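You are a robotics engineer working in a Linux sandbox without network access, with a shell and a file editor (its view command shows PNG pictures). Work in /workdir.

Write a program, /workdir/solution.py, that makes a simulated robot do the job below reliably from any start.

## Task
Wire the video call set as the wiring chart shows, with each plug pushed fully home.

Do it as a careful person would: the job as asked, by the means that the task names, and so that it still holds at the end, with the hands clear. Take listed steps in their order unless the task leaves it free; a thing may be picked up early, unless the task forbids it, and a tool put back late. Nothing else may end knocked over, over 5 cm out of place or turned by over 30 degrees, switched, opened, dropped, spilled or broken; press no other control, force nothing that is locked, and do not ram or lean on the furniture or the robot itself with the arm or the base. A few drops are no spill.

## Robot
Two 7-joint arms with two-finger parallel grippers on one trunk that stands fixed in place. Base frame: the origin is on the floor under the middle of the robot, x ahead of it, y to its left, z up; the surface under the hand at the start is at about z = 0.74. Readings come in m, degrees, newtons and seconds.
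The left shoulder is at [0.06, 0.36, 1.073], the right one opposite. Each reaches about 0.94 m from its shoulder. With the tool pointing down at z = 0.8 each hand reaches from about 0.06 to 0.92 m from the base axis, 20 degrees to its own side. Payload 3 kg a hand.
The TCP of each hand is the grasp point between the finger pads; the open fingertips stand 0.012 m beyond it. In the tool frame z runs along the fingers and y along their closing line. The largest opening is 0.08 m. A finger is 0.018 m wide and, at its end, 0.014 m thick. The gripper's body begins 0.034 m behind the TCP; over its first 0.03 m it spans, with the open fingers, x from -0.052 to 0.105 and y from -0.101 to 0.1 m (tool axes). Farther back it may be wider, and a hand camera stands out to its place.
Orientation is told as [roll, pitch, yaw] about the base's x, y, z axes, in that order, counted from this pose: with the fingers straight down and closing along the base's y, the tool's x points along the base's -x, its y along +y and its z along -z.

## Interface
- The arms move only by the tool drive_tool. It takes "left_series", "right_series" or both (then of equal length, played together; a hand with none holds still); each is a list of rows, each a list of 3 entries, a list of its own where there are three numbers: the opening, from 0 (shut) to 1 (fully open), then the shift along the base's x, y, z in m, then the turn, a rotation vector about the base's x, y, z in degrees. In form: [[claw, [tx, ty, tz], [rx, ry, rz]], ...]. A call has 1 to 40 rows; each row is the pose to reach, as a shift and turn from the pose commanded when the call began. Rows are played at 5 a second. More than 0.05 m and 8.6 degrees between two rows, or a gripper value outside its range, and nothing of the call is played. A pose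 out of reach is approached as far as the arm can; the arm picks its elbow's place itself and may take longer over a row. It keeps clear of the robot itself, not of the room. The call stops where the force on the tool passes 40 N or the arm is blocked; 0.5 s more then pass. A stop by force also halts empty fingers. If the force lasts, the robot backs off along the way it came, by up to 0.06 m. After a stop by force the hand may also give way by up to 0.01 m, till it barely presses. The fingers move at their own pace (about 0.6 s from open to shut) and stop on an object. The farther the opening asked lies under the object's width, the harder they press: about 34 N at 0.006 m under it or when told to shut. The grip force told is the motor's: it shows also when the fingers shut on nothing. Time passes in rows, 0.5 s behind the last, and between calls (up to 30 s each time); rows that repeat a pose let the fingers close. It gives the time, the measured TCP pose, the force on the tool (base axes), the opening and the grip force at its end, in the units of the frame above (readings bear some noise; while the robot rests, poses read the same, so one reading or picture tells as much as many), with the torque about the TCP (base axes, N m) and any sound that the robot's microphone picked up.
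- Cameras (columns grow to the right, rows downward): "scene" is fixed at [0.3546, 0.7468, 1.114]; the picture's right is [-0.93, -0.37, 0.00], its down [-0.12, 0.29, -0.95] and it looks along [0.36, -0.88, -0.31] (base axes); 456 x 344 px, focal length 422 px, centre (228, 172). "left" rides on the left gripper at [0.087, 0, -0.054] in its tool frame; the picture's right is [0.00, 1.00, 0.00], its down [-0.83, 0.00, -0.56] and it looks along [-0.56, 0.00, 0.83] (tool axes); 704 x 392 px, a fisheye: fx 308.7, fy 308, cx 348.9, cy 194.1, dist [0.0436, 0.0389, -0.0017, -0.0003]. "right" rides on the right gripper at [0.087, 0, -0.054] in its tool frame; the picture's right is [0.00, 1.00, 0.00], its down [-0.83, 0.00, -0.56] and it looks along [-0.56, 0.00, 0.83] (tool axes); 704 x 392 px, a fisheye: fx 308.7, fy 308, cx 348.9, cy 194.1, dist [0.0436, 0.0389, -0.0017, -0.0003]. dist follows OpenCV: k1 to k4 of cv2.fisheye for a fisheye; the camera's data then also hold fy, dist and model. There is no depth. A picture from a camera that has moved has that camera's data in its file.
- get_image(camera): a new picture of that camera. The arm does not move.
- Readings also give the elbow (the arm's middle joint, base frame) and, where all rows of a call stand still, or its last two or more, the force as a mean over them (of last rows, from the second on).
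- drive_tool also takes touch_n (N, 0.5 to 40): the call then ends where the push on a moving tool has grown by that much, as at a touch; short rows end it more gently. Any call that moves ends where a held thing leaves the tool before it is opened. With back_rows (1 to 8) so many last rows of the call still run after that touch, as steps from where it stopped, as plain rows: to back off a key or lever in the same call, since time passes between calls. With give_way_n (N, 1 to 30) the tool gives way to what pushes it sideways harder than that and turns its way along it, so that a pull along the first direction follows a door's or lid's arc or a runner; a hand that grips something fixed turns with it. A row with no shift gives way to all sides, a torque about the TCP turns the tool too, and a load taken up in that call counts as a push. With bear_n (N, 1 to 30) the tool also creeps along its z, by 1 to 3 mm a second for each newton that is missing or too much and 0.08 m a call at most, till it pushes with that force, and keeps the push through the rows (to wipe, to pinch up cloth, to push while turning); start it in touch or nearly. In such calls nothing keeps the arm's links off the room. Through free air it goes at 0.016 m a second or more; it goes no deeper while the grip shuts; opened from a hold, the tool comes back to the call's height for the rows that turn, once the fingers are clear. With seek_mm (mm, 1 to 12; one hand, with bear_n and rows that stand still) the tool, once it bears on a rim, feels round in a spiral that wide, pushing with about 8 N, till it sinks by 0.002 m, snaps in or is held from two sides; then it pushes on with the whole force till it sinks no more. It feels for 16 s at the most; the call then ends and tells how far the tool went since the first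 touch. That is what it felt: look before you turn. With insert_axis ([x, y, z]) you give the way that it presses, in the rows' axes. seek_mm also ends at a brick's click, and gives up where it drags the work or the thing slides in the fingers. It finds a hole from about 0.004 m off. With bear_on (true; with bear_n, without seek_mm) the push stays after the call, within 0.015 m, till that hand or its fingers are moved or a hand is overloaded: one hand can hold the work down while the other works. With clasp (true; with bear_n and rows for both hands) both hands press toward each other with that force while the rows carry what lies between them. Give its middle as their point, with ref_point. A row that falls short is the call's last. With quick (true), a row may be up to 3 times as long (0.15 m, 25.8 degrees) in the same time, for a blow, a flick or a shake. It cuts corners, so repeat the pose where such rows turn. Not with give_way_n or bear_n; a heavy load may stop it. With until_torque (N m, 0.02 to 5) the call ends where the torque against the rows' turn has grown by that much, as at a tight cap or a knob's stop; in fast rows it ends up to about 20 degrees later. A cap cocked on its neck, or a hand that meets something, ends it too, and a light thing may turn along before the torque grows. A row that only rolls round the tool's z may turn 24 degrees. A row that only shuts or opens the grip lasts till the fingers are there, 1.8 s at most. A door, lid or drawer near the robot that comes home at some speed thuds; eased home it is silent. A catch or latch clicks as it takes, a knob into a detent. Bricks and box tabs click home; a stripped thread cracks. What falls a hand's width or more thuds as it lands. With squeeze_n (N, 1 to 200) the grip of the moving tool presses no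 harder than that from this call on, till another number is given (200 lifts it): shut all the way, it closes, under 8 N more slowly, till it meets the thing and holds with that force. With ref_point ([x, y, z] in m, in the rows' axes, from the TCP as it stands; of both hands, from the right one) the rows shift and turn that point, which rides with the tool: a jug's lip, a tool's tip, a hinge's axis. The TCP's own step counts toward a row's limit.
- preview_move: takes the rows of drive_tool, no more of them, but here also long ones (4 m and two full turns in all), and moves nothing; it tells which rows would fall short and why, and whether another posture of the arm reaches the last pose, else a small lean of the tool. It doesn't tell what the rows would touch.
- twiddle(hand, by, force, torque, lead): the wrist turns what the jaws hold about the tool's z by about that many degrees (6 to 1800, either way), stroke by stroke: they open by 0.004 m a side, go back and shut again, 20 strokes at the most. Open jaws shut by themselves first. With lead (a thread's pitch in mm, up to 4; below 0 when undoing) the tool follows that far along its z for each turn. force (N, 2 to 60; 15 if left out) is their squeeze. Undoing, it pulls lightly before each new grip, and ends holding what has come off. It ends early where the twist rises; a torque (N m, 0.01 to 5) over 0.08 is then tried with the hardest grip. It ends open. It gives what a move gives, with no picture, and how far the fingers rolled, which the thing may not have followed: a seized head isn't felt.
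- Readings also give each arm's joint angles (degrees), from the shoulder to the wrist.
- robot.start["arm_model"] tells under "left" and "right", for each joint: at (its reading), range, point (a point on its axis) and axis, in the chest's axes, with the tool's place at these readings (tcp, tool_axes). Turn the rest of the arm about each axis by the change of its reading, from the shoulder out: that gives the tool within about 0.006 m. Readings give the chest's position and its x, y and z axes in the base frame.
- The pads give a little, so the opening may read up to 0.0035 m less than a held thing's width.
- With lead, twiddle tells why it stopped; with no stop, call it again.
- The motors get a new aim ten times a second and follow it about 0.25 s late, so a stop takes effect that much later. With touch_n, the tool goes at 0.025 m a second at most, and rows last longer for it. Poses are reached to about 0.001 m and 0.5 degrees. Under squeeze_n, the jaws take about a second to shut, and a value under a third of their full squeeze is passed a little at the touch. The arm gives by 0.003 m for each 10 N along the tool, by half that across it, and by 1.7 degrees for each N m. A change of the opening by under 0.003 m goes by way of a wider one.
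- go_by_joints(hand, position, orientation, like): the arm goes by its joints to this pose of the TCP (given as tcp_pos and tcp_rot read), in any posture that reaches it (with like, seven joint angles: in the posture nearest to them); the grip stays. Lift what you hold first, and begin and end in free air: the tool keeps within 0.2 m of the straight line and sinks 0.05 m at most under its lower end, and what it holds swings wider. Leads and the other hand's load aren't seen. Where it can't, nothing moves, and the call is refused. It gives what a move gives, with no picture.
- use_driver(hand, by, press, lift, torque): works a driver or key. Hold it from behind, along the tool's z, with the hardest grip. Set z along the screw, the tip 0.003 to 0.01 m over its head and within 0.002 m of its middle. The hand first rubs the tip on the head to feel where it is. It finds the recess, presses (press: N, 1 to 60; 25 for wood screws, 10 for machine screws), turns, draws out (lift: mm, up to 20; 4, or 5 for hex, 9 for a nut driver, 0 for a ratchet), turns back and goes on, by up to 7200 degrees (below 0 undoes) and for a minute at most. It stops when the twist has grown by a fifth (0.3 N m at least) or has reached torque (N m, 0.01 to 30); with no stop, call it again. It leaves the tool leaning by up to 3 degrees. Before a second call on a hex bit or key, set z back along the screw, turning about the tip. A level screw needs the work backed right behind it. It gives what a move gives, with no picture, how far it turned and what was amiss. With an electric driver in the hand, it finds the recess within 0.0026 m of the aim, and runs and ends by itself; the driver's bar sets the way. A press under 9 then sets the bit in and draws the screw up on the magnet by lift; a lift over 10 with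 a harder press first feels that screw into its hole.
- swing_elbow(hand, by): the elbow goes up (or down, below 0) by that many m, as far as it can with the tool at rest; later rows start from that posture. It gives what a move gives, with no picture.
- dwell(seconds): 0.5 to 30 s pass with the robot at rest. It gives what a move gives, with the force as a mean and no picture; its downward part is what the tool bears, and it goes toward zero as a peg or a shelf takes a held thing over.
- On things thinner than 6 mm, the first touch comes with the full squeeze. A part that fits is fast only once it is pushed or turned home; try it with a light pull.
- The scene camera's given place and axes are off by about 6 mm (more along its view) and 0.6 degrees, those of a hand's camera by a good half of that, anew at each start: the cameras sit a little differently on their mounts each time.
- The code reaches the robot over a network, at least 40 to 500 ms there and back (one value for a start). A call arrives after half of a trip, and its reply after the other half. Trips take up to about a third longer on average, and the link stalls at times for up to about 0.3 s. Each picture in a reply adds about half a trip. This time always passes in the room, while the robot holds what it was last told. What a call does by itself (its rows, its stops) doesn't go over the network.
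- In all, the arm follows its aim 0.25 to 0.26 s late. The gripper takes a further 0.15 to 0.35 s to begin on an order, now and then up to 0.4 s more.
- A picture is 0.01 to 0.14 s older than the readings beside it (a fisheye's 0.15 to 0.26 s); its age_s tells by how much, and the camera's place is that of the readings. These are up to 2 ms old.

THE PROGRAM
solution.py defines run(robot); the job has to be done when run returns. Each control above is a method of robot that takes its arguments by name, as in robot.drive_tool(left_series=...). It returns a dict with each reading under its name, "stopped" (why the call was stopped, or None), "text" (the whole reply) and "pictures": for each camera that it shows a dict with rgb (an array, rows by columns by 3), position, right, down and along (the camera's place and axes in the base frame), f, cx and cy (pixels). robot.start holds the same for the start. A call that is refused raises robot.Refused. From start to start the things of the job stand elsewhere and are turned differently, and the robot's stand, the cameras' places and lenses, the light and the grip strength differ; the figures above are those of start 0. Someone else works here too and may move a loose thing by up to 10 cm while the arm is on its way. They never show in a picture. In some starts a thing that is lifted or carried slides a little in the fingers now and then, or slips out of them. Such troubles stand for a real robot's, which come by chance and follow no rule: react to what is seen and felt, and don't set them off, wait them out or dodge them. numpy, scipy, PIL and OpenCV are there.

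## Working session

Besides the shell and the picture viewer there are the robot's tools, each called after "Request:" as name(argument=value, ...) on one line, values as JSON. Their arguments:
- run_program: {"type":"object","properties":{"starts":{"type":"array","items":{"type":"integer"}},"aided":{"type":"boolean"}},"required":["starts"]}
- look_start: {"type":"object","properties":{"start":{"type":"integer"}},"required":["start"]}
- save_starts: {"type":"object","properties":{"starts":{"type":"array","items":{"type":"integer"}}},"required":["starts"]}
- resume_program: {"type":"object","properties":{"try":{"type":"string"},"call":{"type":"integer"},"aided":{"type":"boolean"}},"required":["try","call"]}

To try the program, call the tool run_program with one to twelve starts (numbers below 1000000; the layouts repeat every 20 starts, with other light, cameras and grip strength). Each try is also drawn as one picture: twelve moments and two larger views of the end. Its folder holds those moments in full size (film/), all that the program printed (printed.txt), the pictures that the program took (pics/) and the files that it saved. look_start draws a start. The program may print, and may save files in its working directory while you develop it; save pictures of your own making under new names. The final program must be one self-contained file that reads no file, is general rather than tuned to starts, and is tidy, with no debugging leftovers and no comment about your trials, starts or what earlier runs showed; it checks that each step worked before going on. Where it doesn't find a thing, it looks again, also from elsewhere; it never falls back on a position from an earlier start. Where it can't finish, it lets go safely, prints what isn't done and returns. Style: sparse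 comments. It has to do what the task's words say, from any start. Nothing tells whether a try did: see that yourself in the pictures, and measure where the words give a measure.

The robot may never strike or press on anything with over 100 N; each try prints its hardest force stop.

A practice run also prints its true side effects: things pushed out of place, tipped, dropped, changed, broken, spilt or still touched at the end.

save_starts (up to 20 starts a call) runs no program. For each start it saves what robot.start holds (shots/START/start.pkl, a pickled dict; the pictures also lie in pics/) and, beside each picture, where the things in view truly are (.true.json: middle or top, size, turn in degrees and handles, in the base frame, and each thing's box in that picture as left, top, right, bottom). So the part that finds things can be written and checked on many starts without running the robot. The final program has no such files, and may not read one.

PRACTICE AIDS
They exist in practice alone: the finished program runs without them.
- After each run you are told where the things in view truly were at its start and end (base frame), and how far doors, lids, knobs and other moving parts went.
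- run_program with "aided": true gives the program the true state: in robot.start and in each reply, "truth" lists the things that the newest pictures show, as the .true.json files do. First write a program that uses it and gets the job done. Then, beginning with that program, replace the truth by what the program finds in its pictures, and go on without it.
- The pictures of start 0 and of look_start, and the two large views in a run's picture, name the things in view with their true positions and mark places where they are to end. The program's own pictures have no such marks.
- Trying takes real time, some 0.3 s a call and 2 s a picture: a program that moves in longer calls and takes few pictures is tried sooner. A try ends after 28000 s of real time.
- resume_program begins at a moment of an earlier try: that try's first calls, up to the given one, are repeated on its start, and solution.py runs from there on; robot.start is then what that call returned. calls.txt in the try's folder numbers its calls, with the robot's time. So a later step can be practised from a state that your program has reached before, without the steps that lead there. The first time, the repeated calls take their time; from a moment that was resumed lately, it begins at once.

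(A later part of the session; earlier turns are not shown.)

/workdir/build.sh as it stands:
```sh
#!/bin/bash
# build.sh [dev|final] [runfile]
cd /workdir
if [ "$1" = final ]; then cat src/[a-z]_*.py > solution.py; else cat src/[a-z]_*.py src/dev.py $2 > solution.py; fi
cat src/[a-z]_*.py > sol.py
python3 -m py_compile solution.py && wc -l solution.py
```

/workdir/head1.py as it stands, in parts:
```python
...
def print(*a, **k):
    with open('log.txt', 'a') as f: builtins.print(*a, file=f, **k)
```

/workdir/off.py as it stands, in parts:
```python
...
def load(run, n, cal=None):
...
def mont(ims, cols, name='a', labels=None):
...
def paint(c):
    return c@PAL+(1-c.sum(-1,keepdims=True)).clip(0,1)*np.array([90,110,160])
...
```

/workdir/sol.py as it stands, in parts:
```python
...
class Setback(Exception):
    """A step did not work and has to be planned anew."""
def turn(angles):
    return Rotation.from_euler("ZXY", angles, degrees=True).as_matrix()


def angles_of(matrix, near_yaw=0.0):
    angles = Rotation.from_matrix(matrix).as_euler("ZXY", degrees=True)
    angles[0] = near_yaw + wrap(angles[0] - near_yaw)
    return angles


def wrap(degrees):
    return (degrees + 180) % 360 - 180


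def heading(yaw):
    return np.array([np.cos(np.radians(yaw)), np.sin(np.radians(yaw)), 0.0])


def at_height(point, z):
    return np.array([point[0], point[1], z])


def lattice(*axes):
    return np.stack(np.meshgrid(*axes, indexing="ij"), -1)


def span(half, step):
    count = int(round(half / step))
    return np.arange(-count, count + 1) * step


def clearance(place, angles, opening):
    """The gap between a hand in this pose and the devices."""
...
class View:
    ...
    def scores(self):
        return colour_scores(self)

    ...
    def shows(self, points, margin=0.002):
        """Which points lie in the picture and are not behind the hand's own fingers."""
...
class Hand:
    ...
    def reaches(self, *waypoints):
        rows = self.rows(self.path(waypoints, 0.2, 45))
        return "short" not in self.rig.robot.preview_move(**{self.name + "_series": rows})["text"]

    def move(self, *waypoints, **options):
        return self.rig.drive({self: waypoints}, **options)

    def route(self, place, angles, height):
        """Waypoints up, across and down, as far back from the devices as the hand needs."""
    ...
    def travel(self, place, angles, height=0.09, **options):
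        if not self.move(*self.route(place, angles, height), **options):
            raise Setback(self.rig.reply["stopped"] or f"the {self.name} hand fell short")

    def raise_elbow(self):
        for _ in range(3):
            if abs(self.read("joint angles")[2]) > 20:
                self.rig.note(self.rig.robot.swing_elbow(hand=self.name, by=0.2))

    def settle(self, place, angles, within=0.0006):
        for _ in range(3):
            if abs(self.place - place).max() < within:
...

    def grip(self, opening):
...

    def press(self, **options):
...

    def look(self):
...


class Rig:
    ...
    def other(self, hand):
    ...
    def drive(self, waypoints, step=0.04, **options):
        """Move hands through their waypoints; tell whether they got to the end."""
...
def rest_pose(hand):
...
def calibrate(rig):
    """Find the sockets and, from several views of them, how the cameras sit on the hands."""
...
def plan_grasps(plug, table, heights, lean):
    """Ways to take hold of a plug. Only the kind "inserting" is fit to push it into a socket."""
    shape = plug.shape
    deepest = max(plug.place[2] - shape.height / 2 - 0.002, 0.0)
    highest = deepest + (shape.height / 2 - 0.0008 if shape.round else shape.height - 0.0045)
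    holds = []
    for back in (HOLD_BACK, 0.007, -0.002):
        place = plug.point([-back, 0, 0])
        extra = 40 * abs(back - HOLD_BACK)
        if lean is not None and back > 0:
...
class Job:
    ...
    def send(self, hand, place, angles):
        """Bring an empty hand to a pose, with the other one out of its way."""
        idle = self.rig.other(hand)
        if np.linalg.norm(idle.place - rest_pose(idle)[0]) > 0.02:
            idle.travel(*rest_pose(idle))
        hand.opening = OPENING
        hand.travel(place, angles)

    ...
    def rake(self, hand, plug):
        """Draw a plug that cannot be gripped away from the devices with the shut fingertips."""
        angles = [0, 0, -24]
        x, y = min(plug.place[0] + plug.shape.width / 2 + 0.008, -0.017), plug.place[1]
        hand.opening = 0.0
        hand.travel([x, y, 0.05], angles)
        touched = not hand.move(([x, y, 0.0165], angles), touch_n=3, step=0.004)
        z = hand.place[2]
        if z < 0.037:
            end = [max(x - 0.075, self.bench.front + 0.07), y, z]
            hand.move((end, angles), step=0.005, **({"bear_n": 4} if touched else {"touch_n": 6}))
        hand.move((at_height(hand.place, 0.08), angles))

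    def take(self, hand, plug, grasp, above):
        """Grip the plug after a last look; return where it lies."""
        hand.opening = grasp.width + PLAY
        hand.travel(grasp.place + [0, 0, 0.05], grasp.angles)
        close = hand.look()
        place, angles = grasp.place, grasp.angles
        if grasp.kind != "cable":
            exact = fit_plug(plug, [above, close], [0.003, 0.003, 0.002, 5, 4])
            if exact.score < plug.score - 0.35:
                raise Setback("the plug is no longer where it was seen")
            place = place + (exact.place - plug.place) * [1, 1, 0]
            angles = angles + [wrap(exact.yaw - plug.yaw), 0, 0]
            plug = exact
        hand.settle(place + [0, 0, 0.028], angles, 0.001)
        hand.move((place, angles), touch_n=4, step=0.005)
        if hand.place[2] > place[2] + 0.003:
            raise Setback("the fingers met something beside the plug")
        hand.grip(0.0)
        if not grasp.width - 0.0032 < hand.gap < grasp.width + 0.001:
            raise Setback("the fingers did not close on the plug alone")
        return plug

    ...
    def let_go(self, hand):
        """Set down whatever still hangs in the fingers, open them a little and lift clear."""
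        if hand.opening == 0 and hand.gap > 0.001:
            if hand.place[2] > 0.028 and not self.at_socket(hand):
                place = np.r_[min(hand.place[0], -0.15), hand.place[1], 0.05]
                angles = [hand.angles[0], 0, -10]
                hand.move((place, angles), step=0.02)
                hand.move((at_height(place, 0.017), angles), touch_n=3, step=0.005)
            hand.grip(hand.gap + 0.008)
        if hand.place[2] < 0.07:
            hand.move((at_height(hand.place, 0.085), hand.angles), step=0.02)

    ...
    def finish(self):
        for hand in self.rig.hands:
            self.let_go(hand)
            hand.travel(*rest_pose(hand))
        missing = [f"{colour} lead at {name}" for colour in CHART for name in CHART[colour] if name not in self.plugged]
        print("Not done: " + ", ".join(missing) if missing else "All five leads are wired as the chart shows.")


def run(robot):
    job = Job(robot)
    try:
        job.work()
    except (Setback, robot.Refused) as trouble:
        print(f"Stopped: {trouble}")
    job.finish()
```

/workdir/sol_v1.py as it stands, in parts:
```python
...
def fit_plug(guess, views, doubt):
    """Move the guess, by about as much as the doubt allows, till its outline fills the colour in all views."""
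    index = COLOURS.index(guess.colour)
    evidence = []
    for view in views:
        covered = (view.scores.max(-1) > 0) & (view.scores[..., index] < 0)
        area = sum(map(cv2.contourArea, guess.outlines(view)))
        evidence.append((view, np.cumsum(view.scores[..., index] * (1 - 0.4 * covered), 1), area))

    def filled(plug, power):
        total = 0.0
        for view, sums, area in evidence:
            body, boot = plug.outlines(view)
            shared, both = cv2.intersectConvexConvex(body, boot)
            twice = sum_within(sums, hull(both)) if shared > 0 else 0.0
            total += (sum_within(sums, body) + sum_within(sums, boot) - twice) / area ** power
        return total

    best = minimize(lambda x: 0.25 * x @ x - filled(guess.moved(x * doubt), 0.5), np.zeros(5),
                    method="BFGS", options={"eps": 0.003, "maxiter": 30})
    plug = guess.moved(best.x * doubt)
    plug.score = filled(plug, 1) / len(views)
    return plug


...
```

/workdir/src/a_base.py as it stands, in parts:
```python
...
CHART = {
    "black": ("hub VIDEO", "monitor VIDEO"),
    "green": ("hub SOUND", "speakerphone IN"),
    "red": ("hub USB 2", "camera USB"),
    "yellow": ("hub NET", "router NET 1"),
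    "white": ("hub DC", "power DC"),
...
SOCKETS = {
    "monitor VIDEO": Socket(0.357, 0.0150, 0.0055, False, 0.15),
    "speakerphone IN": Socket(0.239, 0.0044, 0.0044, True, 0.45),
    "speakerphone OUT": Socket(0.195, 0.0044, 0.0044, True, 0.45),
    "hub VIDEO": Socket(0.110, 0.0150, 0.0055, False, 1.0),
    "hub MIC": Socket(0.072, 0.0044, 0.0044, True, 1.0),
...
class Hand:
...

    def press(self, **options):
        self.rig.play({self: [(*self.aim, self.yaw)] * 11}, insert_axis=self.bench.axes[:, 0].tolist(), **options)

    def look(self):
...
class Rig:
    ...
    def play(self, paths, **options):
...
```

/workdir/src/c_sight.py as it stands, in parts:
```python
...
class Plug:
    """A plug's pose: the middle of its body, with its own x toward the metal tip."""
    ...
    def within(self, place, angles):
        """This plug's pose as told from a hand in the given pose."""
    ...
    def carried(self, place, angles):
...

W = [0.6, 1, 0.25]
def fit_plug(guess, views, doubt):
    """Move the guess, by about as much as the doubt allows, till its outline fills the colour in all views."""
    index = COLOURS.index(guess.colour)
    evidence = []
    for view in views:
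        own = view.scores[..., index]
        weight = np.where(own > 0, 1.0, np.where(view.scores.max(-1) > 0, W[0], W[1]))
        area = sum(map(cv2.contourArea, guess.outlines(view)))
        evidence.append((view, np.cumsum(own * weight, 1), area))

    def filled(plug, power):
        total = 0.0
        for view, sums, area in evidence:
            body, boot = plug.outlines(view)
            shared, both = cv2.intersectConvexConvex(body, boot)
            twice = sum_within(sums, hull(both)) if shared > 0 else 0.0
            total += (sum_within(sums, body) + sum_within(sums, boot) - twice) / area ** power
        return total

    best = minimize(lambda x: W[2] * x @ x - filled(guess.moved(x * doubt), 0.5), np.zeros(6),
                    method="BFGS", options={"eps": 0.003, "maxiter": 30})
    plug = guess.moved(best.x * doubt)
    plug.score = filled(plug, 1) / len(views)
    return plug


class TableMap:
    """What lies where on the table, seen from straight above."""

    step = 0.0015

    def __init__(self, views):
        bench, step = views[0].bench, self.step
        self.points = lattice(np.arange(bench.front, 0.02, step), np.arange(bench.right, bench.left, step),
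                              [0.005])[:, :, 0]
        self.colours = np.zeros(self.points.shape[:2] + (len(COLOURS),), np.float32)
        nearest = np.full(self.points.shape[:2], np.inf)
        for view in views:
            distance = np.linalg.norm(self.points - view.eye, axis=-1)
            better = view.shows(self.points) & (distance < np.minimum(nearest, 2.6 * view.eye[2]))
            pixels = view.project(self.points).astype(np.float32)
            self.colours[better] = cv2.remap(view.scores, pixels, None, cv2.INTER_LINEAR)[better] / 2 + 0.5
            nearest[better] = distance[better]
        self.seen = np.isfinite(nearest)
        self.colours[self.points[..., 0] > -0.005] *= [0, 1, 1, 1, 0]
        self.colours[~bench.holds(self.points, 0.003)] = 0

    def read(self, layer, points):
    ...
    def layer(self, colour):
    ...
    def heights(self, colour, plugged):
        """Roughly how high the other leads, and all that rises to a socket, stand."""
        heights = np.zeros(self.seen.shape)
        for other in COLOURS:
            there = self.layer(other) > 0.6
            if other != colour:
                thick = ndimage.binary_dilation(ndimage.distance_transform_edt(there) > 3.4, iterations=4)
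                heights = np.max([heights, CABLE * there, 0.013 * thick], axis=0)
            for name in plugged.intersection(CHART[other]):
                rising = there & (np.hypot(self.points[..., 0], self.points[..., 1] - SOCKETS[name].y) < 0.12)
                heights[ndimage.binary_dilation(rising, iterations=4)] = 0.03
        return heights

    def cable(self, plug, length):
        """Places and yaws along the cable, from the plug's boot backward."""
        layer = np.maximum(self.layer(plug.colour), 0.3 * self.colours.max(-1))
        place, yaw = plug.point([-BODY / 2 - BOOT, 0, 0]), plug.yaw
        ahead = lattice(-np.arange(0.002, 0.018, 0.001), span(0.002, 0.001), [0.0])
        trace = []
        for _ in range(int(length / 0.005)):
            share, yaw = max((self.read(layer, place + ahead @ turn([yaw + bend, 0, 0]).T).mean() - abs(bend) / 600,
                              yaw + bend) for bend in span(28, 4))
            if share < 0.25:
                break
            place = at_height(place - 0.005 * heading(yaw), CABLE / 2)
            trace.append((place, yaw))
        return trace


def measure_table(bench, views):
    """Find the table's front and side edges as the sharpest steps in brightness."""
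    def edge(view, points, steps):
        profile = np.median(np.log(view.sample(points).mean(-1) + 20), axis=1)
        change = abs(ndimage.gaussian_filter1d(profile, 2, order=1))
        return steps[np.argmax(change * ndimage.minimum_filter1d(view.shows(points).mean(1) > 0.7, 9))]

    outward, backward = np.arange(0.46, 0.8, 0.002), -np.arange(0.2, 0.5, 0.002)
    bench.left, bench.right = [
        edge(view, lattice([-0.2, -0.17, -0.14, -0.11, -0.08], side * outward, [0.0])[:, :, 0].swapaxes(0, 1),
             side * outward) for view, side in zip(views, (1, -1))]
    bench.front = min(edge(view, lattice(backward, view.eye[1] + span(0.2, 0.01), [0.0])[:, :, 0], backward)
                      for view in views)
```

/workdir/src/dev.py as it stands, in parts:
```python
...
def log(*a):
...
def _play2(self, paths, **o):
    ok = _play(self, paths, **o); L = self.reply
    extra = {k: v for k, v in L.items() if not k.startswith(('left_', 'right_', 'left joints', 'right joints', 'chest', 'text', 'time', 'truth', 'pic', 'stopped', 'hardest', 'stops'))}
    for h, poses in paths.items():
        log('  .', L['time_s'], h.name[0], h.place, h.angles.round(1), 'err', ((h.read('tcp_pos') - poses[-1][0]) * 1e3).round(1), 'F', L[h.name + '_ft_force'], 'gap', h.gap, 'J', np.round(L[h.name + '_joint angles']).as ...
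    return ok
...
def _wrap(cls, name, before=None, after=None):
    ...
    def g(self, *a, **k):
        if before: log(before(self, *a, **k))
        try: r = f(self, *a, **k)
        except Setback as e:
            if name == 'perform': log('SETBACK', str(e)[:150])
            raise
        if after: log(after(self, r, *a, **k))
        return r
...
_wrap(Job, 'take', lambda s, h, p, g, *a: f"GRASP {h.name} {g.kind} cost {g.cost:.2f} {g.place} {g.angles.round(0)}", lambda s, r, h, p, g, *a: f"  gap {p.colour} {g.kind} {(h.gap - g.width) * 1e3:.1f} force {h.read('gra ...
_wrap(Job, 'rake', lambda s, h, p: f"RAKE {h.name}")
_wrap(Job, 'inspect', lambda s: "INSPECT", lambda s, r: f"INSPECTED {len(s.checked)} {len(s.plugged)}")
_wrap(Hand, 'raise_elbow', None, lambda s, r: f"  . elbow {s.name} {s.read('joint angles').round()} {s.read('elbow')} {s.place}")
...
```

View /workdir/v/a.png

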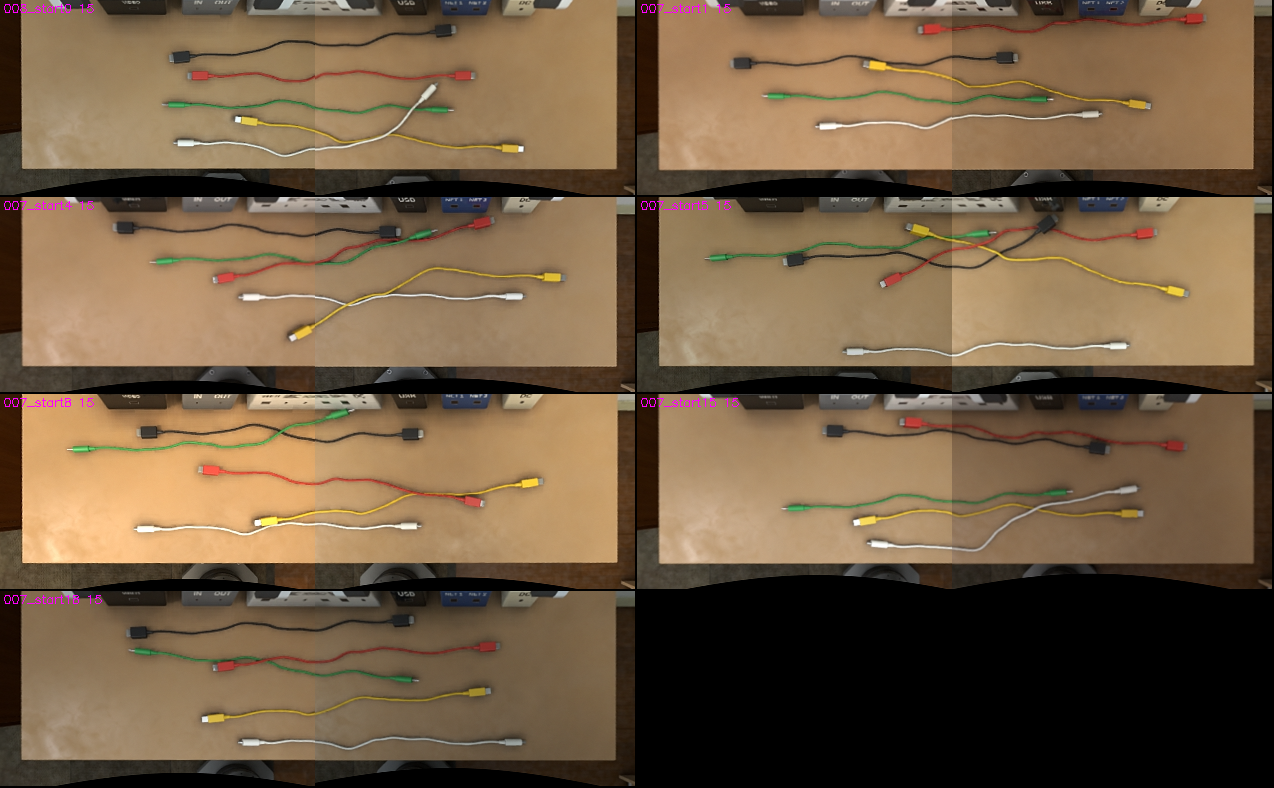

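```bash
cd /workdir && cp -r src src_v1 && python3 - <<'E'
import re
p='src/c_sight.py'; s=open(p).read()
s=s.replace("W = [0.6, 1, 0.25]\n","")
s=s.replace("weight = np.where(own > 0, 1.0, np.where(view.scores.max(-1) > 0, W[0], W[1]))","weight = np.where(view.scores.max(-1) > 0, 1.0, 1.3)")
s=s.replace("W[2] * x @ x","0.25 * x @ x")
s=s.replace('''class TableMap:
    """What lies where on the table, seen from straight above."""

    step = 0.0015

    def __init__(self, views):
        bench, step = views[0].bench, self.step
        self.points = lattice(np.arange(bench.front, 0.02, step), np.arange(bench.right, bench.left, step),
                              [0.005])[:, :, 0]
''','''def locate(guess, views):
    """Fit a plug found in the first view, at the height that the other views bear out."""
    ray = (views[0].eye - guess.place) / (views[0].eye[2] - guess.place[2])
    fits = []
    for rise in (0.0, 0.012, 0.024, 0.036, 0.052):
        start = Plug(guess.colour, guess.place + rise * ray, guess.axes)
        fits.append(fit_plug(start, views, [0.005, 0.005, 0.003, 10, 4, 5]))
        if fits[-1].score > 0.8:
            break
    return max(fits, key=lambda plug: plug.score - 2 * plug.place[2])


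class TableMap:
    """What lies where on the table, seen from straight above."""

    step = 0.0015

    def __init__(self, views, level=0.005):
        self.views, self.bench = views, views[0].bench
        bench, step = self.bench, self.step
        self.points = lattice(np.arange(bench.front, 0.02, step), np.arange(bench.right, bench.left, step),
                              [level])[:, :, 0]
''')
s=s.replace("        self.seen = np.isfinite(nearest)\n","")
s=s.replace("heights = np.zeros(self.seen.shape)","heights = np.zeros(self.points.shape[:2])")
s=s.replace('''            trace.append((place, yaw))
        return trace
''','''            trace.append((place, yaw))
        return trace

    def far_end(self, plug):
        """Where the lead's other plug must be, judged by where its cable goes out of sight."""
        there = ndimage.binary_opening(self.layer(plug.colour) > 0.6, np.ones((2, 2))) & (self.points[..., 0] < -0.012)
        labels, count = ndimage.label(ndimage.binary_dilation(there, iterations=9))
        if not count:
            return None
        lead = labels == np.bincount(labels[there]).argmax()
        distance = np.where(lead, np.linalg.norm(self.points - plug.place, axis=-1), np.inf)
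        reached, trace = distance == distance.min(), []
        while (front := ndimage.binary_dilation(reached, iterations=4, mask=lead) & ~reached).any():
            reached |= front
            if (front & there).any():
                trace.append(self.points[front & there].mean(0))
        if len(trace) < 20:
            return None
        way = trace[-2] - trace[-6]
        yaw = np.degrees(np.arctan2(way[1], way[0]))
        return Plug(plug.colour, trace[-2] + (BODY / 2 + BOOT) * heading(yaw), turn([yaw, 0, 0]))
''')
open(p,'w').write(s)
E
cat > src/d_grasp.py <<'E'


Grasp = namedtuple("Grasp", "cost kind place angles width leeway")
HOLD_BACK = 0.003
PLAY = 0.009


def seated(bench, colour, name):
    return Plug(colour, bench.sockets[name] - [BODY / 2, 0, 0], np.eye(3))


def home_pose(socket):
    """The hand's pose with a plug home, leaning back as far as it must to clear the devices."""
    place = socket + [-BODY / 2 - HOLD_BACK, 0, 0.009]
    lean = next((lean for lean in (-12, -15, -18) if clearance(place, [0, 0, lean], 0.03) > 0.004), -21)
    return place, np.array([0.0, 0.0, lean])


def plan_grasps(plug, table, heights, lean):
    """Ways to take hold of a plug. Only the kind "inserting" is fit to push it into a socket."""
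    shape = plug.shape
    deepest = max(plug.place[2] - shape.height / 2 - 0.0015, 0.0)
    highest = deepest + (shape.height / 2 - 0.0005 if shape.round else shape.height - 0.0045)
    holds = []
    for back in (HOLD_BACK, 0.007, -0.002) if plug.score else ():
        place = plug.point([-back, 0, 0])
        extra = 40 * abs(back - HOLD_BACK)
        if lean is not None and back > 0:
            limit = min(highest, deepest + 0.0068)
            holds.append((extra, "inserting", place, plug.yaw, lean, shape.width, deepest, limit))
        holds += [(2 + extra, "body", place, plug.yaw + flip, 0, shape.width, deepest, highest) for flip in (0, 180)]
    for count, (place, yaw) in enumerate(table.cable(plug, 0.17)[2:]):
        holds += [(3.5 + 0.06 * count, "cable", place, yaw + flip, 0, CABLE, 0.0, 0.0021) for flip in (0, 180)]

    grasps = []
    for cost, kind, place, yaw, pitch, width, lowest, limit in holds:
        yaw, reach = wrap(yaw), (width + PLAY) / 2 + 0.014
        axes = turn([yaw, 0, 0])
        spine = place + lattice(span(0.011, 0.001), [0.0], [0.0]) @ axes.T
        if abs(yaw) > 135 or table.read(table.layer(plug.colour), spine).mean() < 0.8:
            continue
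        soles = [lattice(span(0.009 + margin, 0.001), np.arange(width / 2 + 0.001, reach + margin, 0.001), [0.0])
                 for margin in (0.0025, 0.008)]
        under, around = [np.array([table.read(heights, place + sole * [1, side, 1] @ axes.T).ravel()
                                   for side in (1, -1)]) for sole in soles]
        floor = max(np.percentile(under, 93, axis=1).max() - 0.001, lowest)
        corners = lattice([-0.009, 0.009], [-reach, reach], [0.0]).reshape(-1, 3)
        for roll, rise in product((0, 2, -2, 4, -4, 5, -5, 6, -6, 8, -8), (0.0, 0.001, 0.002, 0.003)):
            angles = np.array([yaw, roll, pitch], float)
            tips = floor + rise + 0.0008 - (corners @ turn(angles).T)[:, 2].min()
            z = tips + 0.012 * turn(angles)[2, 2]
            tcp = at_height(place - axes[:, 1] * (z - place[2]) * np.tan(np.radians(roll)), z)
            if tips <= limit and clearance(tcp, angles, width + PLAY) > 0.002:
                awkward = 150 * (tips - lowest) + abs(roll) / 20 + 500 * around.mean() + max(abs(yaw) - 100, 0) / 25
                grasps.append(Grasp(cost + awkward, kind, tcp, angles, width, limit - tips + 0.0015))
                break
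    return grasps


def free_spot(plug, grip, goal, table, heights, anchors):
    """A clear place near the goal to lay the plug. Held by its cable, it can be drawn but hardly pushed."""
    clutter = ndimage.gaussian_filter(heights, 0.018 / table.step)
    spots = table.points[::5, ::5].reshape(-1, 3) * [1, 1, 0]
    spots = spots[table.bench.holds(spots, 0.06) & (spots[:, 0] < -0.11)]
    moves, tow = spots - at_height(plug.place, 0), at_height(grip - plug.place, 0)
    lengths = np.linalg.norm(moves, axis=-1)
    cost = 10 * ((spots - at_height(goal, 0)) ** 2).sum(-1) + 400 * table.read(clutter, spots)
    cost += 15 * (lengths * np.linalg.norm(tow) - moves @ tow) + (lengths < (0.04 if plug.score else 0.09))
    for anchor in anchors:
        cost += 20 * (np.linalg.norm(spots - anchor + [0.08, 0, 0], axis=-1) - (LEAD - 0.04)).clip(0)
    return at_height(spots[cost.argmin()], plug.place[2])


def curve(*controls):
    share = np.linspace(0, 1, 40)[:, None]
    return sum(weight * share ** i * (1 - share) ** (3 - i) * at_height(point, 0)
               for i, (weight, point) in enumerate(zip((1, 3, 3, 1), controls)))
E
cat > src/e_job.py <<'E'


# A task without a socket only lays the plug down near its goal.
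Task = namedtuple("Task", "plug socket goal")


def lead_of(name):
    return next(colour for colour in CHART if name in CHART[colour])


def viewing_pose(plug):
    return np.array([min(plug.place[0] + 0.03, -0.05), plug.place[1], 0.12]), [0, 0, 0]


class Job:
    """Plug in one end of each lead, so that none can slide off the table, then the other ends, and check all."""

    def __init__(self, robot):
        self.rig = Rig(robot)
        self.bench = self.rig.bench
        self.plugged, self.doubtful = set(), set()
        self.verified = True
        self.tries, self.misses = Counter(), Counter()

    def hands_for(self, *places):
        def stretch(hand):
            shoulder = (hand.shoulder - self.bench.origin) @ self.bench.axes
            return max(np.linalg.norm(place - shoulder) for place in places)
        return sorted(self.rig.hands, key=stretch)

    def send(self, hand, place, angles):
        """Bring an empty hand to a pose, with the other one out of its way."""
        idle = self.rig.other(hand)
        if np.linalg.norm(idle.place - rest_pose(idle)[0]) > 0.02:
            idle.travel(*rest_pose(idle))
        hand.opening = OPENING
        hand.travel(place, angles)

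    def survey(self, spread):
        self.rig.drive({hand: hand.route([-0.13, hand.side * spread, 0.28], [0, 0, 20], 0.1)
                        for hand in self.rig.hands})
        for hand in self.rig.hands:
            hand.raise_elbow()
        views = [hand.look() for hand in self.rig.hands]
        if not np.isfinite(self.bench.front):
            measure_table(self.bench, views)
        return TableMap(views)

    def fixed_plugs(self, colour):
        return [seated(self.bench, colour, name) for name in CHART[colour] if name in self.plugged]

    def loose_plugs(self, table, colour):
        """The lead's free plugs; one that is hidden is guessed from the cable and has no score."""
        fixed = self.fixed_plugs(colour)
        if len(fixed) == 2:
            return []
        plugs = [plug for plug in table.plugs(colour) if plug.score > 0.66
                 and not any(np.linalg.norm((plug.place - end.place)[:2]) < 0.035 for end in fixed)]
        if len(fixed + plugs) == 1:
            plugs += filter(None, [table.far_end((fixed + plugs)[0])])
        return plugs[:2 - len(fixed)]

    def grasps(self, task, table):
        plug = task.plug
        lean = home_pose(self.bench.sockets[task.socket])[1][2] if task.socket else None
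        grasps = plan_grasps(plug, table, table.heights(plug.colour, self.plugged), lean)
        grasps = [g._replace(cost=g.cost + 1.5 * self.misses[plug.colour, task.socket, g.kind]) for g in grasps]
        return sorted(grasps, key=lambda grasp: grasp.cost)

    def upset(self, task, table, loose):
        """How much plugging this plug in now would hinder the rest of the work."""
        plug, socket = task.plug, self.bench.sockets[task.socket]
        if fixed := self.fixed_plugs(plug.colour):
            course = curve(socket, socket - [0.3, 0, 0], fixed[0].place - [0.3, 0, 0], fixed[0].place)
            cost = 16
        else:
            mate = next((end for end in loose if end.colour == plug.colour and end is not plug), plug)
            course = curve(socket, socket - [0.2, 0, 0], (plug.place + mate.place) / 2, mate.place)
            pull = np.linalg.norm(np.diff(course, axis=0), axis=1).sum() - (LEAD + BODY + BOOT)
            cost = max(10 * pull, -30 * pull) + 3 * self.bench.holds(np.array([plug.place, mate.place]), 0.05).all()
        gaps = [np.linalg.norm(course - other.place, axis=1).min() for other in loose if other.colour != plug.colour]
        covered = sum(table.read(table.layer(plug.colour), [place])[0] < 0.4 for place, _ in table.cable(plug, 0.25))
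        return cost + 3 * np.exp(-(np.array(gaps) / 0.04) ** 2).sum() + 0.7 * min(covered, 3)

    def next_task(self, table):
        ends = {colour: sorted(self.loose_plugs(table, colour), key=lambda plug: plug.place[1]) for colour in CHART}
        ranked = []
        for colour, plugs in ends.items():
            names = sorted(set(CHART[colour]) - self.plugged, key=lambda name: SOCKETS[name].y)
            for plug, name in zip(plugs, names):
                wish = [-0.17, SOCKETS[name].y, 0] - plug.place
                task = Task(plug, name, plug.place + wish.clip(-0.05, 0.05))
                rank = self.upset(task, table, sum(ends.values(), []))
                if plug.score and plug.place[0] > -0.055 and len(names) == 2 and self.tries[colour, None] < 4:
                    task, rank = Task(plug, None, plug.place), -5
                if self.tries[colour, task.socket] < 12:
                    effort = min([grasp.cost for grasp in self.grasps(task, table)] + [7])
                    ranked.append((rank + effort + 2 * max(self.tries[colour, task.socket] - 2, 0), task))
        return min(ranked, key=lambda entry: entry[0])[1] if ranked else None

    def assign(self, task):
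        """The hand for a task. A plug out of reach of the hand at its socket is first brought nearer."""
        plug = task.plug
        if task.socket:
            home = home_pose(self.bench.sockets[task.socket])
            for hand in self.hands_for(plug.place, home[0]):
                if hand.reaches(viewing_pose(plug), (home[0] + [0.012, 0, 0], home[1])):
                    return hand, task
            task = Task(plug, None, task.goal + [0, 0.07 * np.sign(home[0][1] - plug.place[1]), 0])
        return self.hands_for(plug.place)[0], task

    def examine(self, hand, rough, overview):
        """Look at a plug from near by; return it, a map of its surroundings and the views."""
        place, angles = viewing_pose(rough)
        views = []
        for aside in (0.06, 0.0):
            self.send(hand, place + [0, hand.side * aside, 0], angles)
            views.insert(0, hand.look())
        table = TableMap(views[:1] + overview.views)
        near = [plug for plug in self.loose_plugs(table, rough.colour)
                if np.linalg.norm(plug.place - rough.place) < (0.04 if rough.score else 0.08)]
        if not near:
            raise Setback(f"the {rough.colour} plug is no longer where it was seen")
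        plug = locate(near[0], views) if near[0].score else near[0]
        return plug, TableMap(table.views, max(plug.place[2] - 0.002, 0.005)), views

    def perform(self, task, overview):
        key = task.plug.colour, task.socket
        self.tries[key] += 1
        hand, task = self.assign(task)
        plug, table, views = self.examine(hand, task.plug, overview)
        for grasp in self.grasps(task._replace(plug=plug), table)[:8]:
            poses = (grasp.place + [0, 0, 0.05], grasp.angles), (grasp.place, grasp.angles)
            if grasp.cost < 8 and hand.reaches(*poses):
                break
        else:
            return self.rake(hand, plug, table)
        try:
            plug = self.take(hand, plug, grasp, views)
            if grasp.kind == "inserting":
                self.insert(hand, plug, task.socket)
            else:
                self.shift(hand, plug, task.goal, table)
                self.misses[(*key, "inserting")] //= 2
        except Setback:
            self.misses[plug.colour, task.socket, grasp.kind] += 1
            raise

    def rake(self, hand, plug, table):
        """Draw a plug that cannot be gripped away from the devices with the shut fingertips."""
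        heights = table.heights(plug.colour, self.plugged)
        lane = lattice(np.arange(-0.07, 0.02, 0.003), span(0.018, 0.003), [0.0])
        spots = [plug.place + [plug.shape.width / 2, 0, 0]] + [place for place, _ in table.cable(plug, 0.15)]
        x, y, _ = min(spots, key=lambda spot: table.read(heights, spot + lane).max() > 0.02)
        x, angles = min(x + 0.008, -0.017), [0, 0, -24]
        hand.opening = 0.0
        hand.travel([x, y, 0.055], angles)
        touched = not hand.move(([x, y, 0.0165], angles), touch_n=3, step=0.004)
        z = hand.place[2]
        if z < 0.037:
            end = [max(x - 0.075, self.bench.front + 0.09), y, z]
            hand.move((end, angles), step=0.005, **({"bear_n": 4} if touched else {"touch_n": 6}))
        hand.move((at_height(hand.place, 0.08), angles))

    def take(self, hand, plug, grasp, views):
        """Grip the plug after a last look; return where it lies."""
        hand.opening = grasp.width + PLAY
        hand.travel(grasp.place + [0, 0, 0.05], grasp.angles)
        place, angles = grasp.place, grasp.angles
        if grasp.kind != "cable":
            exact = fit_plug(plug, views + [hand.look()], [0.003, 0.003, 0.002, 5, 4, 4])
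            if exact.score < plug.score - 0.25:
                raise Setback(f"the {plug.colour} plug is no longer where it was seen")
            place = place + (exact.place - plug.place) * [1, 1, 0]
            angles = angles + [wrap(exact.yaw - plug.yaw), 0, 0]
            plug = exact
        hand.settle(place + [0, 0, 0.028], angles, 0.001)
        hand.move((place, angles), touch_n=4, step=0.005)
        if hand.place[2] > place[2] + grasp.leeway:
            raise Setback(f"the fingers met something beside the {plug.colour} lead")
        hand.grip(0.0)
        if not -0.0032 < hand.gap - grasp.width < (0.001 if grasp.kind == "inserting" else 0.0025):
            raise Setback(f"the fingers did not close on the {plug.colour} lead alone")
        return plug

    def shift(self, hand, plug, goal, table):
        """Lay the held lead's plug where it is easy to grip."""
        anchors = [end.place for end in self.fixed_plugs(plug.colour)]
        spot = free_spot(plug, hand.place, goal, table, table.heights(plug.colour, self.plugged), anchors)
        tow = hand.place - plug.place
        twist = np.clip(-plug.yaw / 3, -50, 50) if np.linalg.norm(tow) < 0.06 else 0.0
        place = spot + turn([twist, 0, 0]) @ tow
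        place[0] = np.clip(place[0], self.bench.front + 0.03, -0.11)
        angles = [np.clip(hand.angles[0] + twist, -115, 115), 0, 0]
        hand.travel(at_height(place, 0.045), angles, height=0.055, step=0.025)
        hand.move((at_height(place, 0.017), angles), touch_n=3, step=0.005)

    def insert(self, hand, plug, name):
        shape, socket = plug.shape, self.bench.sockets[name]
        tip = [BODY / 2 + shape.tip, 0, 0]
        matters = np.array([1, not shape.round, 1])
        held = plug.within(hand.place, hand.angles)
        held = Plug(plug.colour, held.place * [1, 0, 1], turn(angles_of(held.axes) * matters * [0, 1, 1]))
        inward = 0.04 * np.sign(socket[1]) * (not name.startswith("hub"))
        for attempt in range(3):
            hand.travel([-0.095, socket[1] - inward, 0.05], [0, 0, 0], height=0.06, step=0.025)
            view = hand.look()
            expected = held.carried(hand.place, hand.angles)
            seen = fit_plug(expected, [view], [0.003, 0.0007, 0.003, 2, 4, 8])
            if attempt or np.linalg.norm((seen.point(tip) - expected.point(tip)) * [0.4, 1, 1]) > 0.003:
                held = seen.within(hand.place, hand.angles)
            angles = angles_of(held.axes.T) * matters
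            home = socket - turn(angles) @ held.point([BODY / 2, 0, 0])
            if seen.score < 0.3 or angles[2] < -32 or clearance(home, angles, shape.width + PLAY) < 0.001:
                raise Setback(f"the {plug.colour} plug has slid in the fingers")
            mouth = home - [shape.tip + 0.005, 0, 0]
            approach = [(mouth - back, angles) for back in ([0.02, 0, -0.008], [0.008, 0, 0], 0)]
            if not hand.move(*approach, step=0.02):
                raise Setback(f"the {plug.colour} plug did not get to {name}")
            hand.settle(mouth, angles)
            self.doubtful.add(name)
            snaps = self.rig.heard["snap"]
            hand.press(bear_n=18, seek_mm=4)
            if self.rig.heard["snap"] > snaps and hand.place[0] > home[0] - 0.005:
                self.doubtful.discard(name)
                self.plugged.add(name)
                return
            hand.move(([mouth[0] - 0.01, *hand.place[1:]], hand.angles), step=0.005)
        raise Setback(f"the {plug.colour} plug would not go into {name}")

    def let_go(self, hand):
        """Set down whatever still hangs in the fingers, open them a little and lift clear."""
        if hand.opening == 0 and hand.gap > 0.001:
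            if hand.place[2] > 0.035 and not self.at_socket(hand) or hand.place[0] > -0.06 and hand.place[2] > 0.028 \
                    and not self.at_socket(hand):
                place = np.r_[min(hand.place[0], -0.15), hand.place[1], 0.05]
                angles = [hand.angles[0], 0, -10]
                hand.move((place, angles), step=0.02)
                hand.move((at_height(place, 0.017), angles), touch_n=3, step=0.005)
            hand.grip(hand.gap + 0.008)
        if hand.place[2] < 0.07:
            hand.move((at_height(hand.place, 0.085), hand.angles), step=0.02)

    def at_socket(self, hand):
        return any(np.linalg.norm(hand.place - home_pose(self.bench.sockets[name])[0]) < 0.015
                   for name in self.plugged | self.doubtful)

    def inspect(self, name):
        """See whether the socket's plug is there and home; push it home if it stands out."""
        home = seated(self.bench, lead_of(name), name)
        hand = self.hands_for(home.place)[0]
        self.doubtful.discard(name)
        self.send(hand, [-0.07, home.place[1] + 0.03 * hand.side, 0.11], [90 * hand.side, 0, 0])
        plug = fit_plug(home, [hand.look()], [0.006, 0.0005, 0.0003, 1, 1, 1])
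        out = home.place[0] - plug.place[0]
        if plug.score > 0.4 and out < 0.0025 and name in self.plugged:
            return
        self.plugged.discard(name)
        self.tries[name] += 1
        if plug.score > 0.4 and out < plug.shape.tip + 0.002 and self.tries[name] < 6:
            self.push_home(hand, name, out)

    def push_home(self, hand, name, out):
        width = SHAPES[lead_of(name)].width
        home, angles = home_pose(self.bench.sockets[name])
        place = home - [max(out, 0.002), 0, 0]
        hand.opening = width + PLAY
        hand.travel(place + [-0.006, 0, 0.03], angles)
        hand.move((place, angles), touch_n=4, step=0.005)
        hand.grip(0.0)
        if abs(hand.gap - width) > 0.003:
            raise Setback(f"the plug at {name} could not be gripped")
        snaps = self.rig.heard["snap"]
        hand.press(bear_n=18)
        if self.rig.heard["snap"] > snaps or out < 0.005:
            self.plugged.add(name)

    def step(self):
        """Do the next thing; tell whether there was one."""
        if self.rig.heard.pop("pop", 0):
            self.doubtful |= self.plugged
        if self.doubtful:
            for name in sorted(self.doubtful, key=lambda name: SOCKETS[name].y):
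                self.inspect(name)
                for hand in self.rig.hands:
                    self.let_go(hand)
            return True
        for spread in (0.28, 0.18, 0.4) if len(self.plugged) < 2 * len(CHART) else ():
            table = self.survey(spread)
            if task := self.next_task(table):
                self.verified = False
                self.perform(task, table)
                return True
        self.doubtful = set() if self.verified else set(self.plugged)
        self.verified = True
        return bool(self.doubtful)

    def work(self):
        calibrate(self.rig)
        for _ in range(60):
            try:
                if not self.step():
                    return
            except (Setback, self.rig.robot.Refused) as setback:
                print(f"Setback: {setback}")
            for hand in self.rig.hands:
                self.let_go(hand)

    def finish(self):
        for hand in self.rig.hands:
            self.let_go(hand)
            hand.move(*hand.route(*rest_pose(hand), 0.09))
        missing = [f"{colour} lead at {name}" for colour in CHART for name in CHART[colour] if name not in self.plugged]
        print("Not done: " + ", ".join(missing) if missing else "All five leads are wired as the chart shows.")


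def run(robot):
    job = Job(robot)
    try:
        job.work()
    except (Setback, robot.Refused) as trouble:
        print(f"Stopped: {trouble}")
    job.finish()
E
grep -n "bear_n\|seek" runs/006_start0/log.txt | cut -c1-420 | head; grep -n "bear_n': 18" runs/008_start1/log.txt | cut -c1-520 | head -3; grep -n -A8 "^RAKE" runs/008_start1/log.txt | cut -c1-400
```

```text
59:@ seek (2, 2) 86.2 [16.   0.   0.4] stopped in row 11 (left hand): it sank and bears again, or is held from two sides; the commanded pose is now the measured one ['time_s: 86.2', 'left_tcp_pos: [0.7807, 0.2472, 0.7757]', 'left_tcp_rot: [0.1, -10.2, -0.5]', 'left_ft_force: [-1.7, -0.2, 0.1]', 'left_mean force: [-6.66, -0.39, 0.45]', 'left_wrist_torque: [-0.01, -0.07, 0.04]', 'left_finger_gap: 0.0107', 'left_grasp_f
77:@ seek (-1, -2.5) 102.8 [15.7 -0.1 -0.5] stopped in row 11 (left hand): it sank and bears again, or is held from two sides; the commanded pose is now the measured one ['time_s: 102.8', 'left_tcp_pos: [0.7804, 0.2471, 0.7748]', 'left_tcp_rot: [0.1, -11.3, 0.0]', 'left_ft_force: [-1.7, 0.2, 0.0]', 'left_mean force: [-6.71, 0.49, 1.71]', 'left_wrist_torque: [-0.01, 0.03, 0.02]', 'left_finger_gap: 0.0107', 'left_grasp
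153:@ seek (2, 2) 199.3 [ 9.5 -0.1  1.8] stopped in row 11 (left hand): it sank and bears again, or is held from two sides; the commanded pose is now the measured one ['time_s: 199.3', 'left_tcp_pos: [0.7792, 0.0081, 0.7756]', 'left_tcp_rot: [-0.1, -10.9, -0.2]', 'left_ft_force: [-0.5, -0.2, 0.0]', 'left_mean force: [-6.8, -0.44, -0.06]', 'left_wrist_torque: [-0.01, -0.07, 0.0]', 'left_finger_gap: 0.0164', 'left_gras
171:@ seek (-1, -2.5) 216.3 [ 9.4 -0.5  1.4] stopped in row 11 (left hand): it sank and bears again, or is held from two sides; the commanded pose is now the measured one ['time_s: 216.3', 'left_tcp_pos: [0.7791, 0.0077, 0.7752]', 'left_tcp_rot: [0.4, -10.9, 0.5]', 'left_ft_force: [-0.9, 1.8, -0.3]', 'left_mean force: [-8.24, 0.9, 0.57]', 'left_wrist_torque: [0.02, -0.02, -0.03]', 'left_finger_gap: 0.0164', 'left_gra
190:  . 313.3 r [-0.0159 -0.1091  0.0357] [ 3.2 -1.6  0.1] err [16.6 -0.7 -0.8] F [0.6, 0.0, -1.8] gap 0.0118 J [  9  55  16  81 -20  48  29] {'insert_axis': [0.9999999527732265, 0.0003073329542588498, 0.0], 'bear_n': 18, 'seek_mm': 4} NOTOK stopped in row 11 (right hand): it sank and bears again, or is held from two sides; the commanded pose is now  {'the right tool went since the first touch': [0.0066, -0.0005, -0.0015], 'heard': 'snap'}
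219:  . 368.7 l [-0.0181  0.1096  0.0397] [-0.   2.3 -9.8] err [17.1 -0.7 -0.3] F [-1.6, -1.0, 1.0] gap 0.0202 J [ 20  48   1  93 -12  31  30] {'insert_axis': [0.9999999527732265, 0.0003073329542588498, 0.0], 'bear_n': 18, 'seek_mm': 4} NOTOK stopped in row 11 (left hand): it sank and bears again, or is held from two sides; the commanded pose is now t {'the left tool went since the first touch': [0.0068, -0.0005, -0.0001], 'heard': 'snap'}
249:  . 413.7 r [-0.0179 -0.072   0.0335] [-0.1 -0.2 -9.6] err [18.6 -0.3 -0. ] F [-0.5, -0.1, -0.9] gap 0.0146 J [ 17  53   8  86 -19  34  37] {'insert_axis': [0.9999999527732265, 0.0003073329542588498, 0.0], 'bear_n': 18, 'seek_mm': 4} NOTOK stopped in row 11 (right hand): it sank and bears again, or is held from two sides; the commanded pose is now  {'the right tool went since the first touch': [0.0089, 0.0003, 0.0002], 'heard': 'snap'}
294:RAKE right
295-  . 482.6 r [-0.0185 -0.0358  0.0505] [ -0.2   0.2 -24. ] err [-1.5  1.2  0.5] F [0.7, -0.1, 0.3] gap 0.0002 J [ 29  50  -3  92 -27  18  52]    
296-  . 485.2 r [-0.0168 -0.0367  0.0266] [ -0.2   0.2 -24. ] err [ 0.2  0.3 10.1] F [-0.3, 1.0, 0.6] gap 0.0002 J [ 29  54  -4  90 -27  17  52] {'touch_n': 3} NOTOK stopped in row 8 (right hand): the force on the tool changed by as much as was asked; the commanded pose now l 
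297-  . 487.7 r [-0.0417 -0.0365  0.0265] [  0.3   0.1 -24.2] err [50.3  0.5 -0.1] F [0.3, -0.4, 2.0] gap 0.0138 J [ 32  51  -6  96 -29  14  55] {'bear_n': 4} NOTOK stopped in row 8 (right hand): the force on the tool passed its limit at 40 N (the readings are from after the 
298-  . 489.4 r [-0.042  -0.0351  0.0798] [  0.3   0.2 -24.2] err [-0.3  1.4 -0.2] F [-0.9, 0.4, 0.4] gap 0.0 J [ 31  44  -4  99 -28  17  53]    
299-END 4
300-  . 493.4 l [-0.1288  0.2795  0.2808] [ 0.1 -0.1 19.8] err [ 1.2 -0.5  0.8] F [-0.7, 0.6, 0.5] gap 0.0191 J [  6  17   0 101   2  82   6]    
301-  . 493.4 r [-0.1305 -0.2796  0.2809] [-0.  -0.2 19.8] err [-0.5  0.4  0.9] F [-0.2, 0.1, -0.2] gap 0.0 J [ -1  17  10 100   0  82   9]    
302-  . elbow left [  6.  17.   0. 101.   2.  82.   6.] [0.2325 0.3409 1.3485] [-0.1288  0.2795  0.2808]
```

```bash
cd /workdir && python3 - <<'E'
p='src/e_job.py'; s=open(p).read()
s=s.replace('''            if hand.place[2] > 0.035 and not self.at_socket(hand) or hand.place[0] > -0.06 and hand.place[2] > 0.028 \\
                    and not self.at_socket(hand):
''','''            if hand.place[2] > 0.028 and not self.at_socket(hand):
''')
s=s.replace("hand.press(bear_n=18, seek_mm=4)","hand.press()").replace("hand.press(bear_n=18)","hand.press()")
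s=s.replace('''        hand.opening = 0.0
        hand.travel([x, y, 0.055], angles)''','''        hand.opening = 0.004
        hand.travel([x, y, 0.055], angles)''').replace("with the shut fingertips","with the fingertips")
open(p,'w').write(s)
p='src/a_base.py'; s=open(p).read()
s=s.replace('''    def press(self, **options):
        self.rig.play({self: [(*self.aim, self.yaw)] * 11}, insert_axis=self.bench.axes[:, 0].tolist(), **options)
''','''    def press(self):
        """Feel the held plug into the socket ahead and push till it goes no farther."""
        way = self.bench.axes[:, 0].tolist()
        self.rig.play({self: [(*self.aim, self.yaw)] * 11}, insert_axis=way, bear_n=18, seek_mm=4)
''')
open(p,'w').write(s)
p='src/dev.py'; s=open(p).read()
s=s.replace('''_wrap(Job, 'rake', lambda s, h, p: f"RAKE {h.name}")''','''_wrap(Job, 'rake', lambda s, h, *a: f"RAKE {h.name}")
_wrap(Job, 'push_home', lambda s, h, *a: f"PUSH {h.name} {a}")
_wrap(Job, 'assign', None, lambda s, r, t: f"  . assign {r[0].name}" if r[1].socket == t.socket else "RELAY")
_wrap(Job, 'insert', None, lambda s, r, h, p, n: f"PLUGGED {n}")''')
s=s.replace('''_wrap(Job, 'inspect', lambda s: "INSPECT", lambda s, r: f"INSPECTED {len(s.checked)} {len(s.plugged)}")''','''_wrap(Job, 'inspect', None, lambda s, r, n: f"INSPECTED {n} {n in s.plugged} {len(s.plugged)}")''')
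s=s.replace('''            if name == 'perform': log('SETBACK', str(e)[:150])''','''            if name in ('perform', 'inspect'): log('SETBACK', str(e)[:150])''')
s=s.replace('''        log('  .', L['time_s'], h.name[0],''','''        if 'pop' in str(L.get('heard')) or 'thud' in str(L.get('heard')) or 'limit' in (L['stopped'] or '') or 'block' in (L['stopped'] or ''): log('EVENT', L['time_s'], L.get('heard'), (L['stopped'] or '')[:110])
        log('  .', L['time_s'], h.name[0],''')
s+='''_locate = locate
def locate(guess, views):
    p = _locate(guess, views)
    _pickle.dump((p.colour, guess.place, guess.axes, p.place, p.axes, [1, 1], [v.n for v in views]), open('fit%03d.pkl' % views[0].n, 'wb'))
    return p
_print = print
def print(*a):
    if not str(a[0]).startswith('Setback'): _print(*a)
'''
open(p,'w').write(s)
E
./build.sh dev; cat > e4.py <<'E'
from off import *
import time,sys
def fake(bench,plugged=()):
    j=Job.__new__(Job); j.bench=bench; j.plugged=set(plugged); j.tries=Counter(); j.misses=Counter(); return j
if __name__=='__main__':
  for run in ['008_start0','008_start1','008_start4','007_start5','007_start8','007_start15','007_start18']:
    a,b=load(run,15),load(run,16); b.bench=a.bench
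    t0=time.time(); T=TableMap([a,b]); j=fake(a.bench); t1=time.time()
    t=j.next_task(T); t2=time.time()
    print(run,t.plug.colour,t.socket,t.plug.place,round(t1-t0,1),round(t2-t1,1))
    ends={c:sorted(j.loose_plugs(T,c),key=lambda p:p.place[1]) for c in CHART}
    for c,P in ends.items():
        names=sorted(CHART[c],key=lambda n:SOCKETS[n].y); o=[]
        for p,n,q in zip(P,names,P[::-1]):
            k=Task(p,n,None); G=j.grasps(k,T); f=T.far_end(q)
            o.append(f"{n[:7]} u{j.upset(k,T,sum(ends.values(),[])):.1f} {G[0].kind[:3]+' %.1f'%G[0].cost if G else None} far {((f.place-p.place)@p.axes*1e3).round()[:2]} {wrap(f.yaw-p.yaw):.0f}")
        print('   ',c[:3],' | '.join(o))
E
python3 e4.py
```

```text
1214 solution.py
008_start0 black None [-0.0305 -0.2565  0.006 ] 0.8 2.9
    bla hub VID u10.6 None far [-234.    1.] -15 | monitor u7.2 ins 1.3 far [29. 33.] 46
    gre hub SOU u9.3 ins 0.5 far [41. -6.] -7 | speaker u8.3 ins 0.4 far [41. -6.] -7
    red camera  u3.9 ins 0.5 far [41.  0.] 0 | hub USB u8.9 ins 0.4 far [40.  0.] 1
    yel router  u7.6 ins 0.4 far [ 39. -16.] -19 | hub NET u2.9 ins 0.6 far [-259.  -13.] -3
    whi power D u11.8 ins 0.8 far [50.  3.] 4 | hub DC u9.5 ins 0.4 far [43. -6.] -6
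008_start1 red None [-0.011 -0.48   0.006] 0.6 2.7Traceback (most recent call last):
  File "/workdir/e4.py", line 16, in <module>
    o.append(f"{n[:7]} u{j.upset(k,T,sum(ends.values(),[])):.1f} {G[0].kind[:3]+' %.1f'%G[0].cost if G else None} far {((f.place-p.place)@p.axes*1e3).round()[:2]} {wrap(f.yaw-p.yaw):.0f}")
                                                                                                                         ^^^^^^^
AttributeError: 'NoneType' object has no attribute 'place'
```

```bash
cd /workdir && cat > l2.py <<'E'
from off import *
ims=[]
for run,n in [('008_start0',15),('008_start1',15),('007_start5',15),('007_start15',15)]:
    a,b=load(run,n),load(run,n+1); T=TableMap([a,b])
    ims.append(paint((T.colours>.6)*1.)[::-1,::-1][:,60:-60])
mont(ims,2)
E
python3 l2.py
```

```text
(no output)
```

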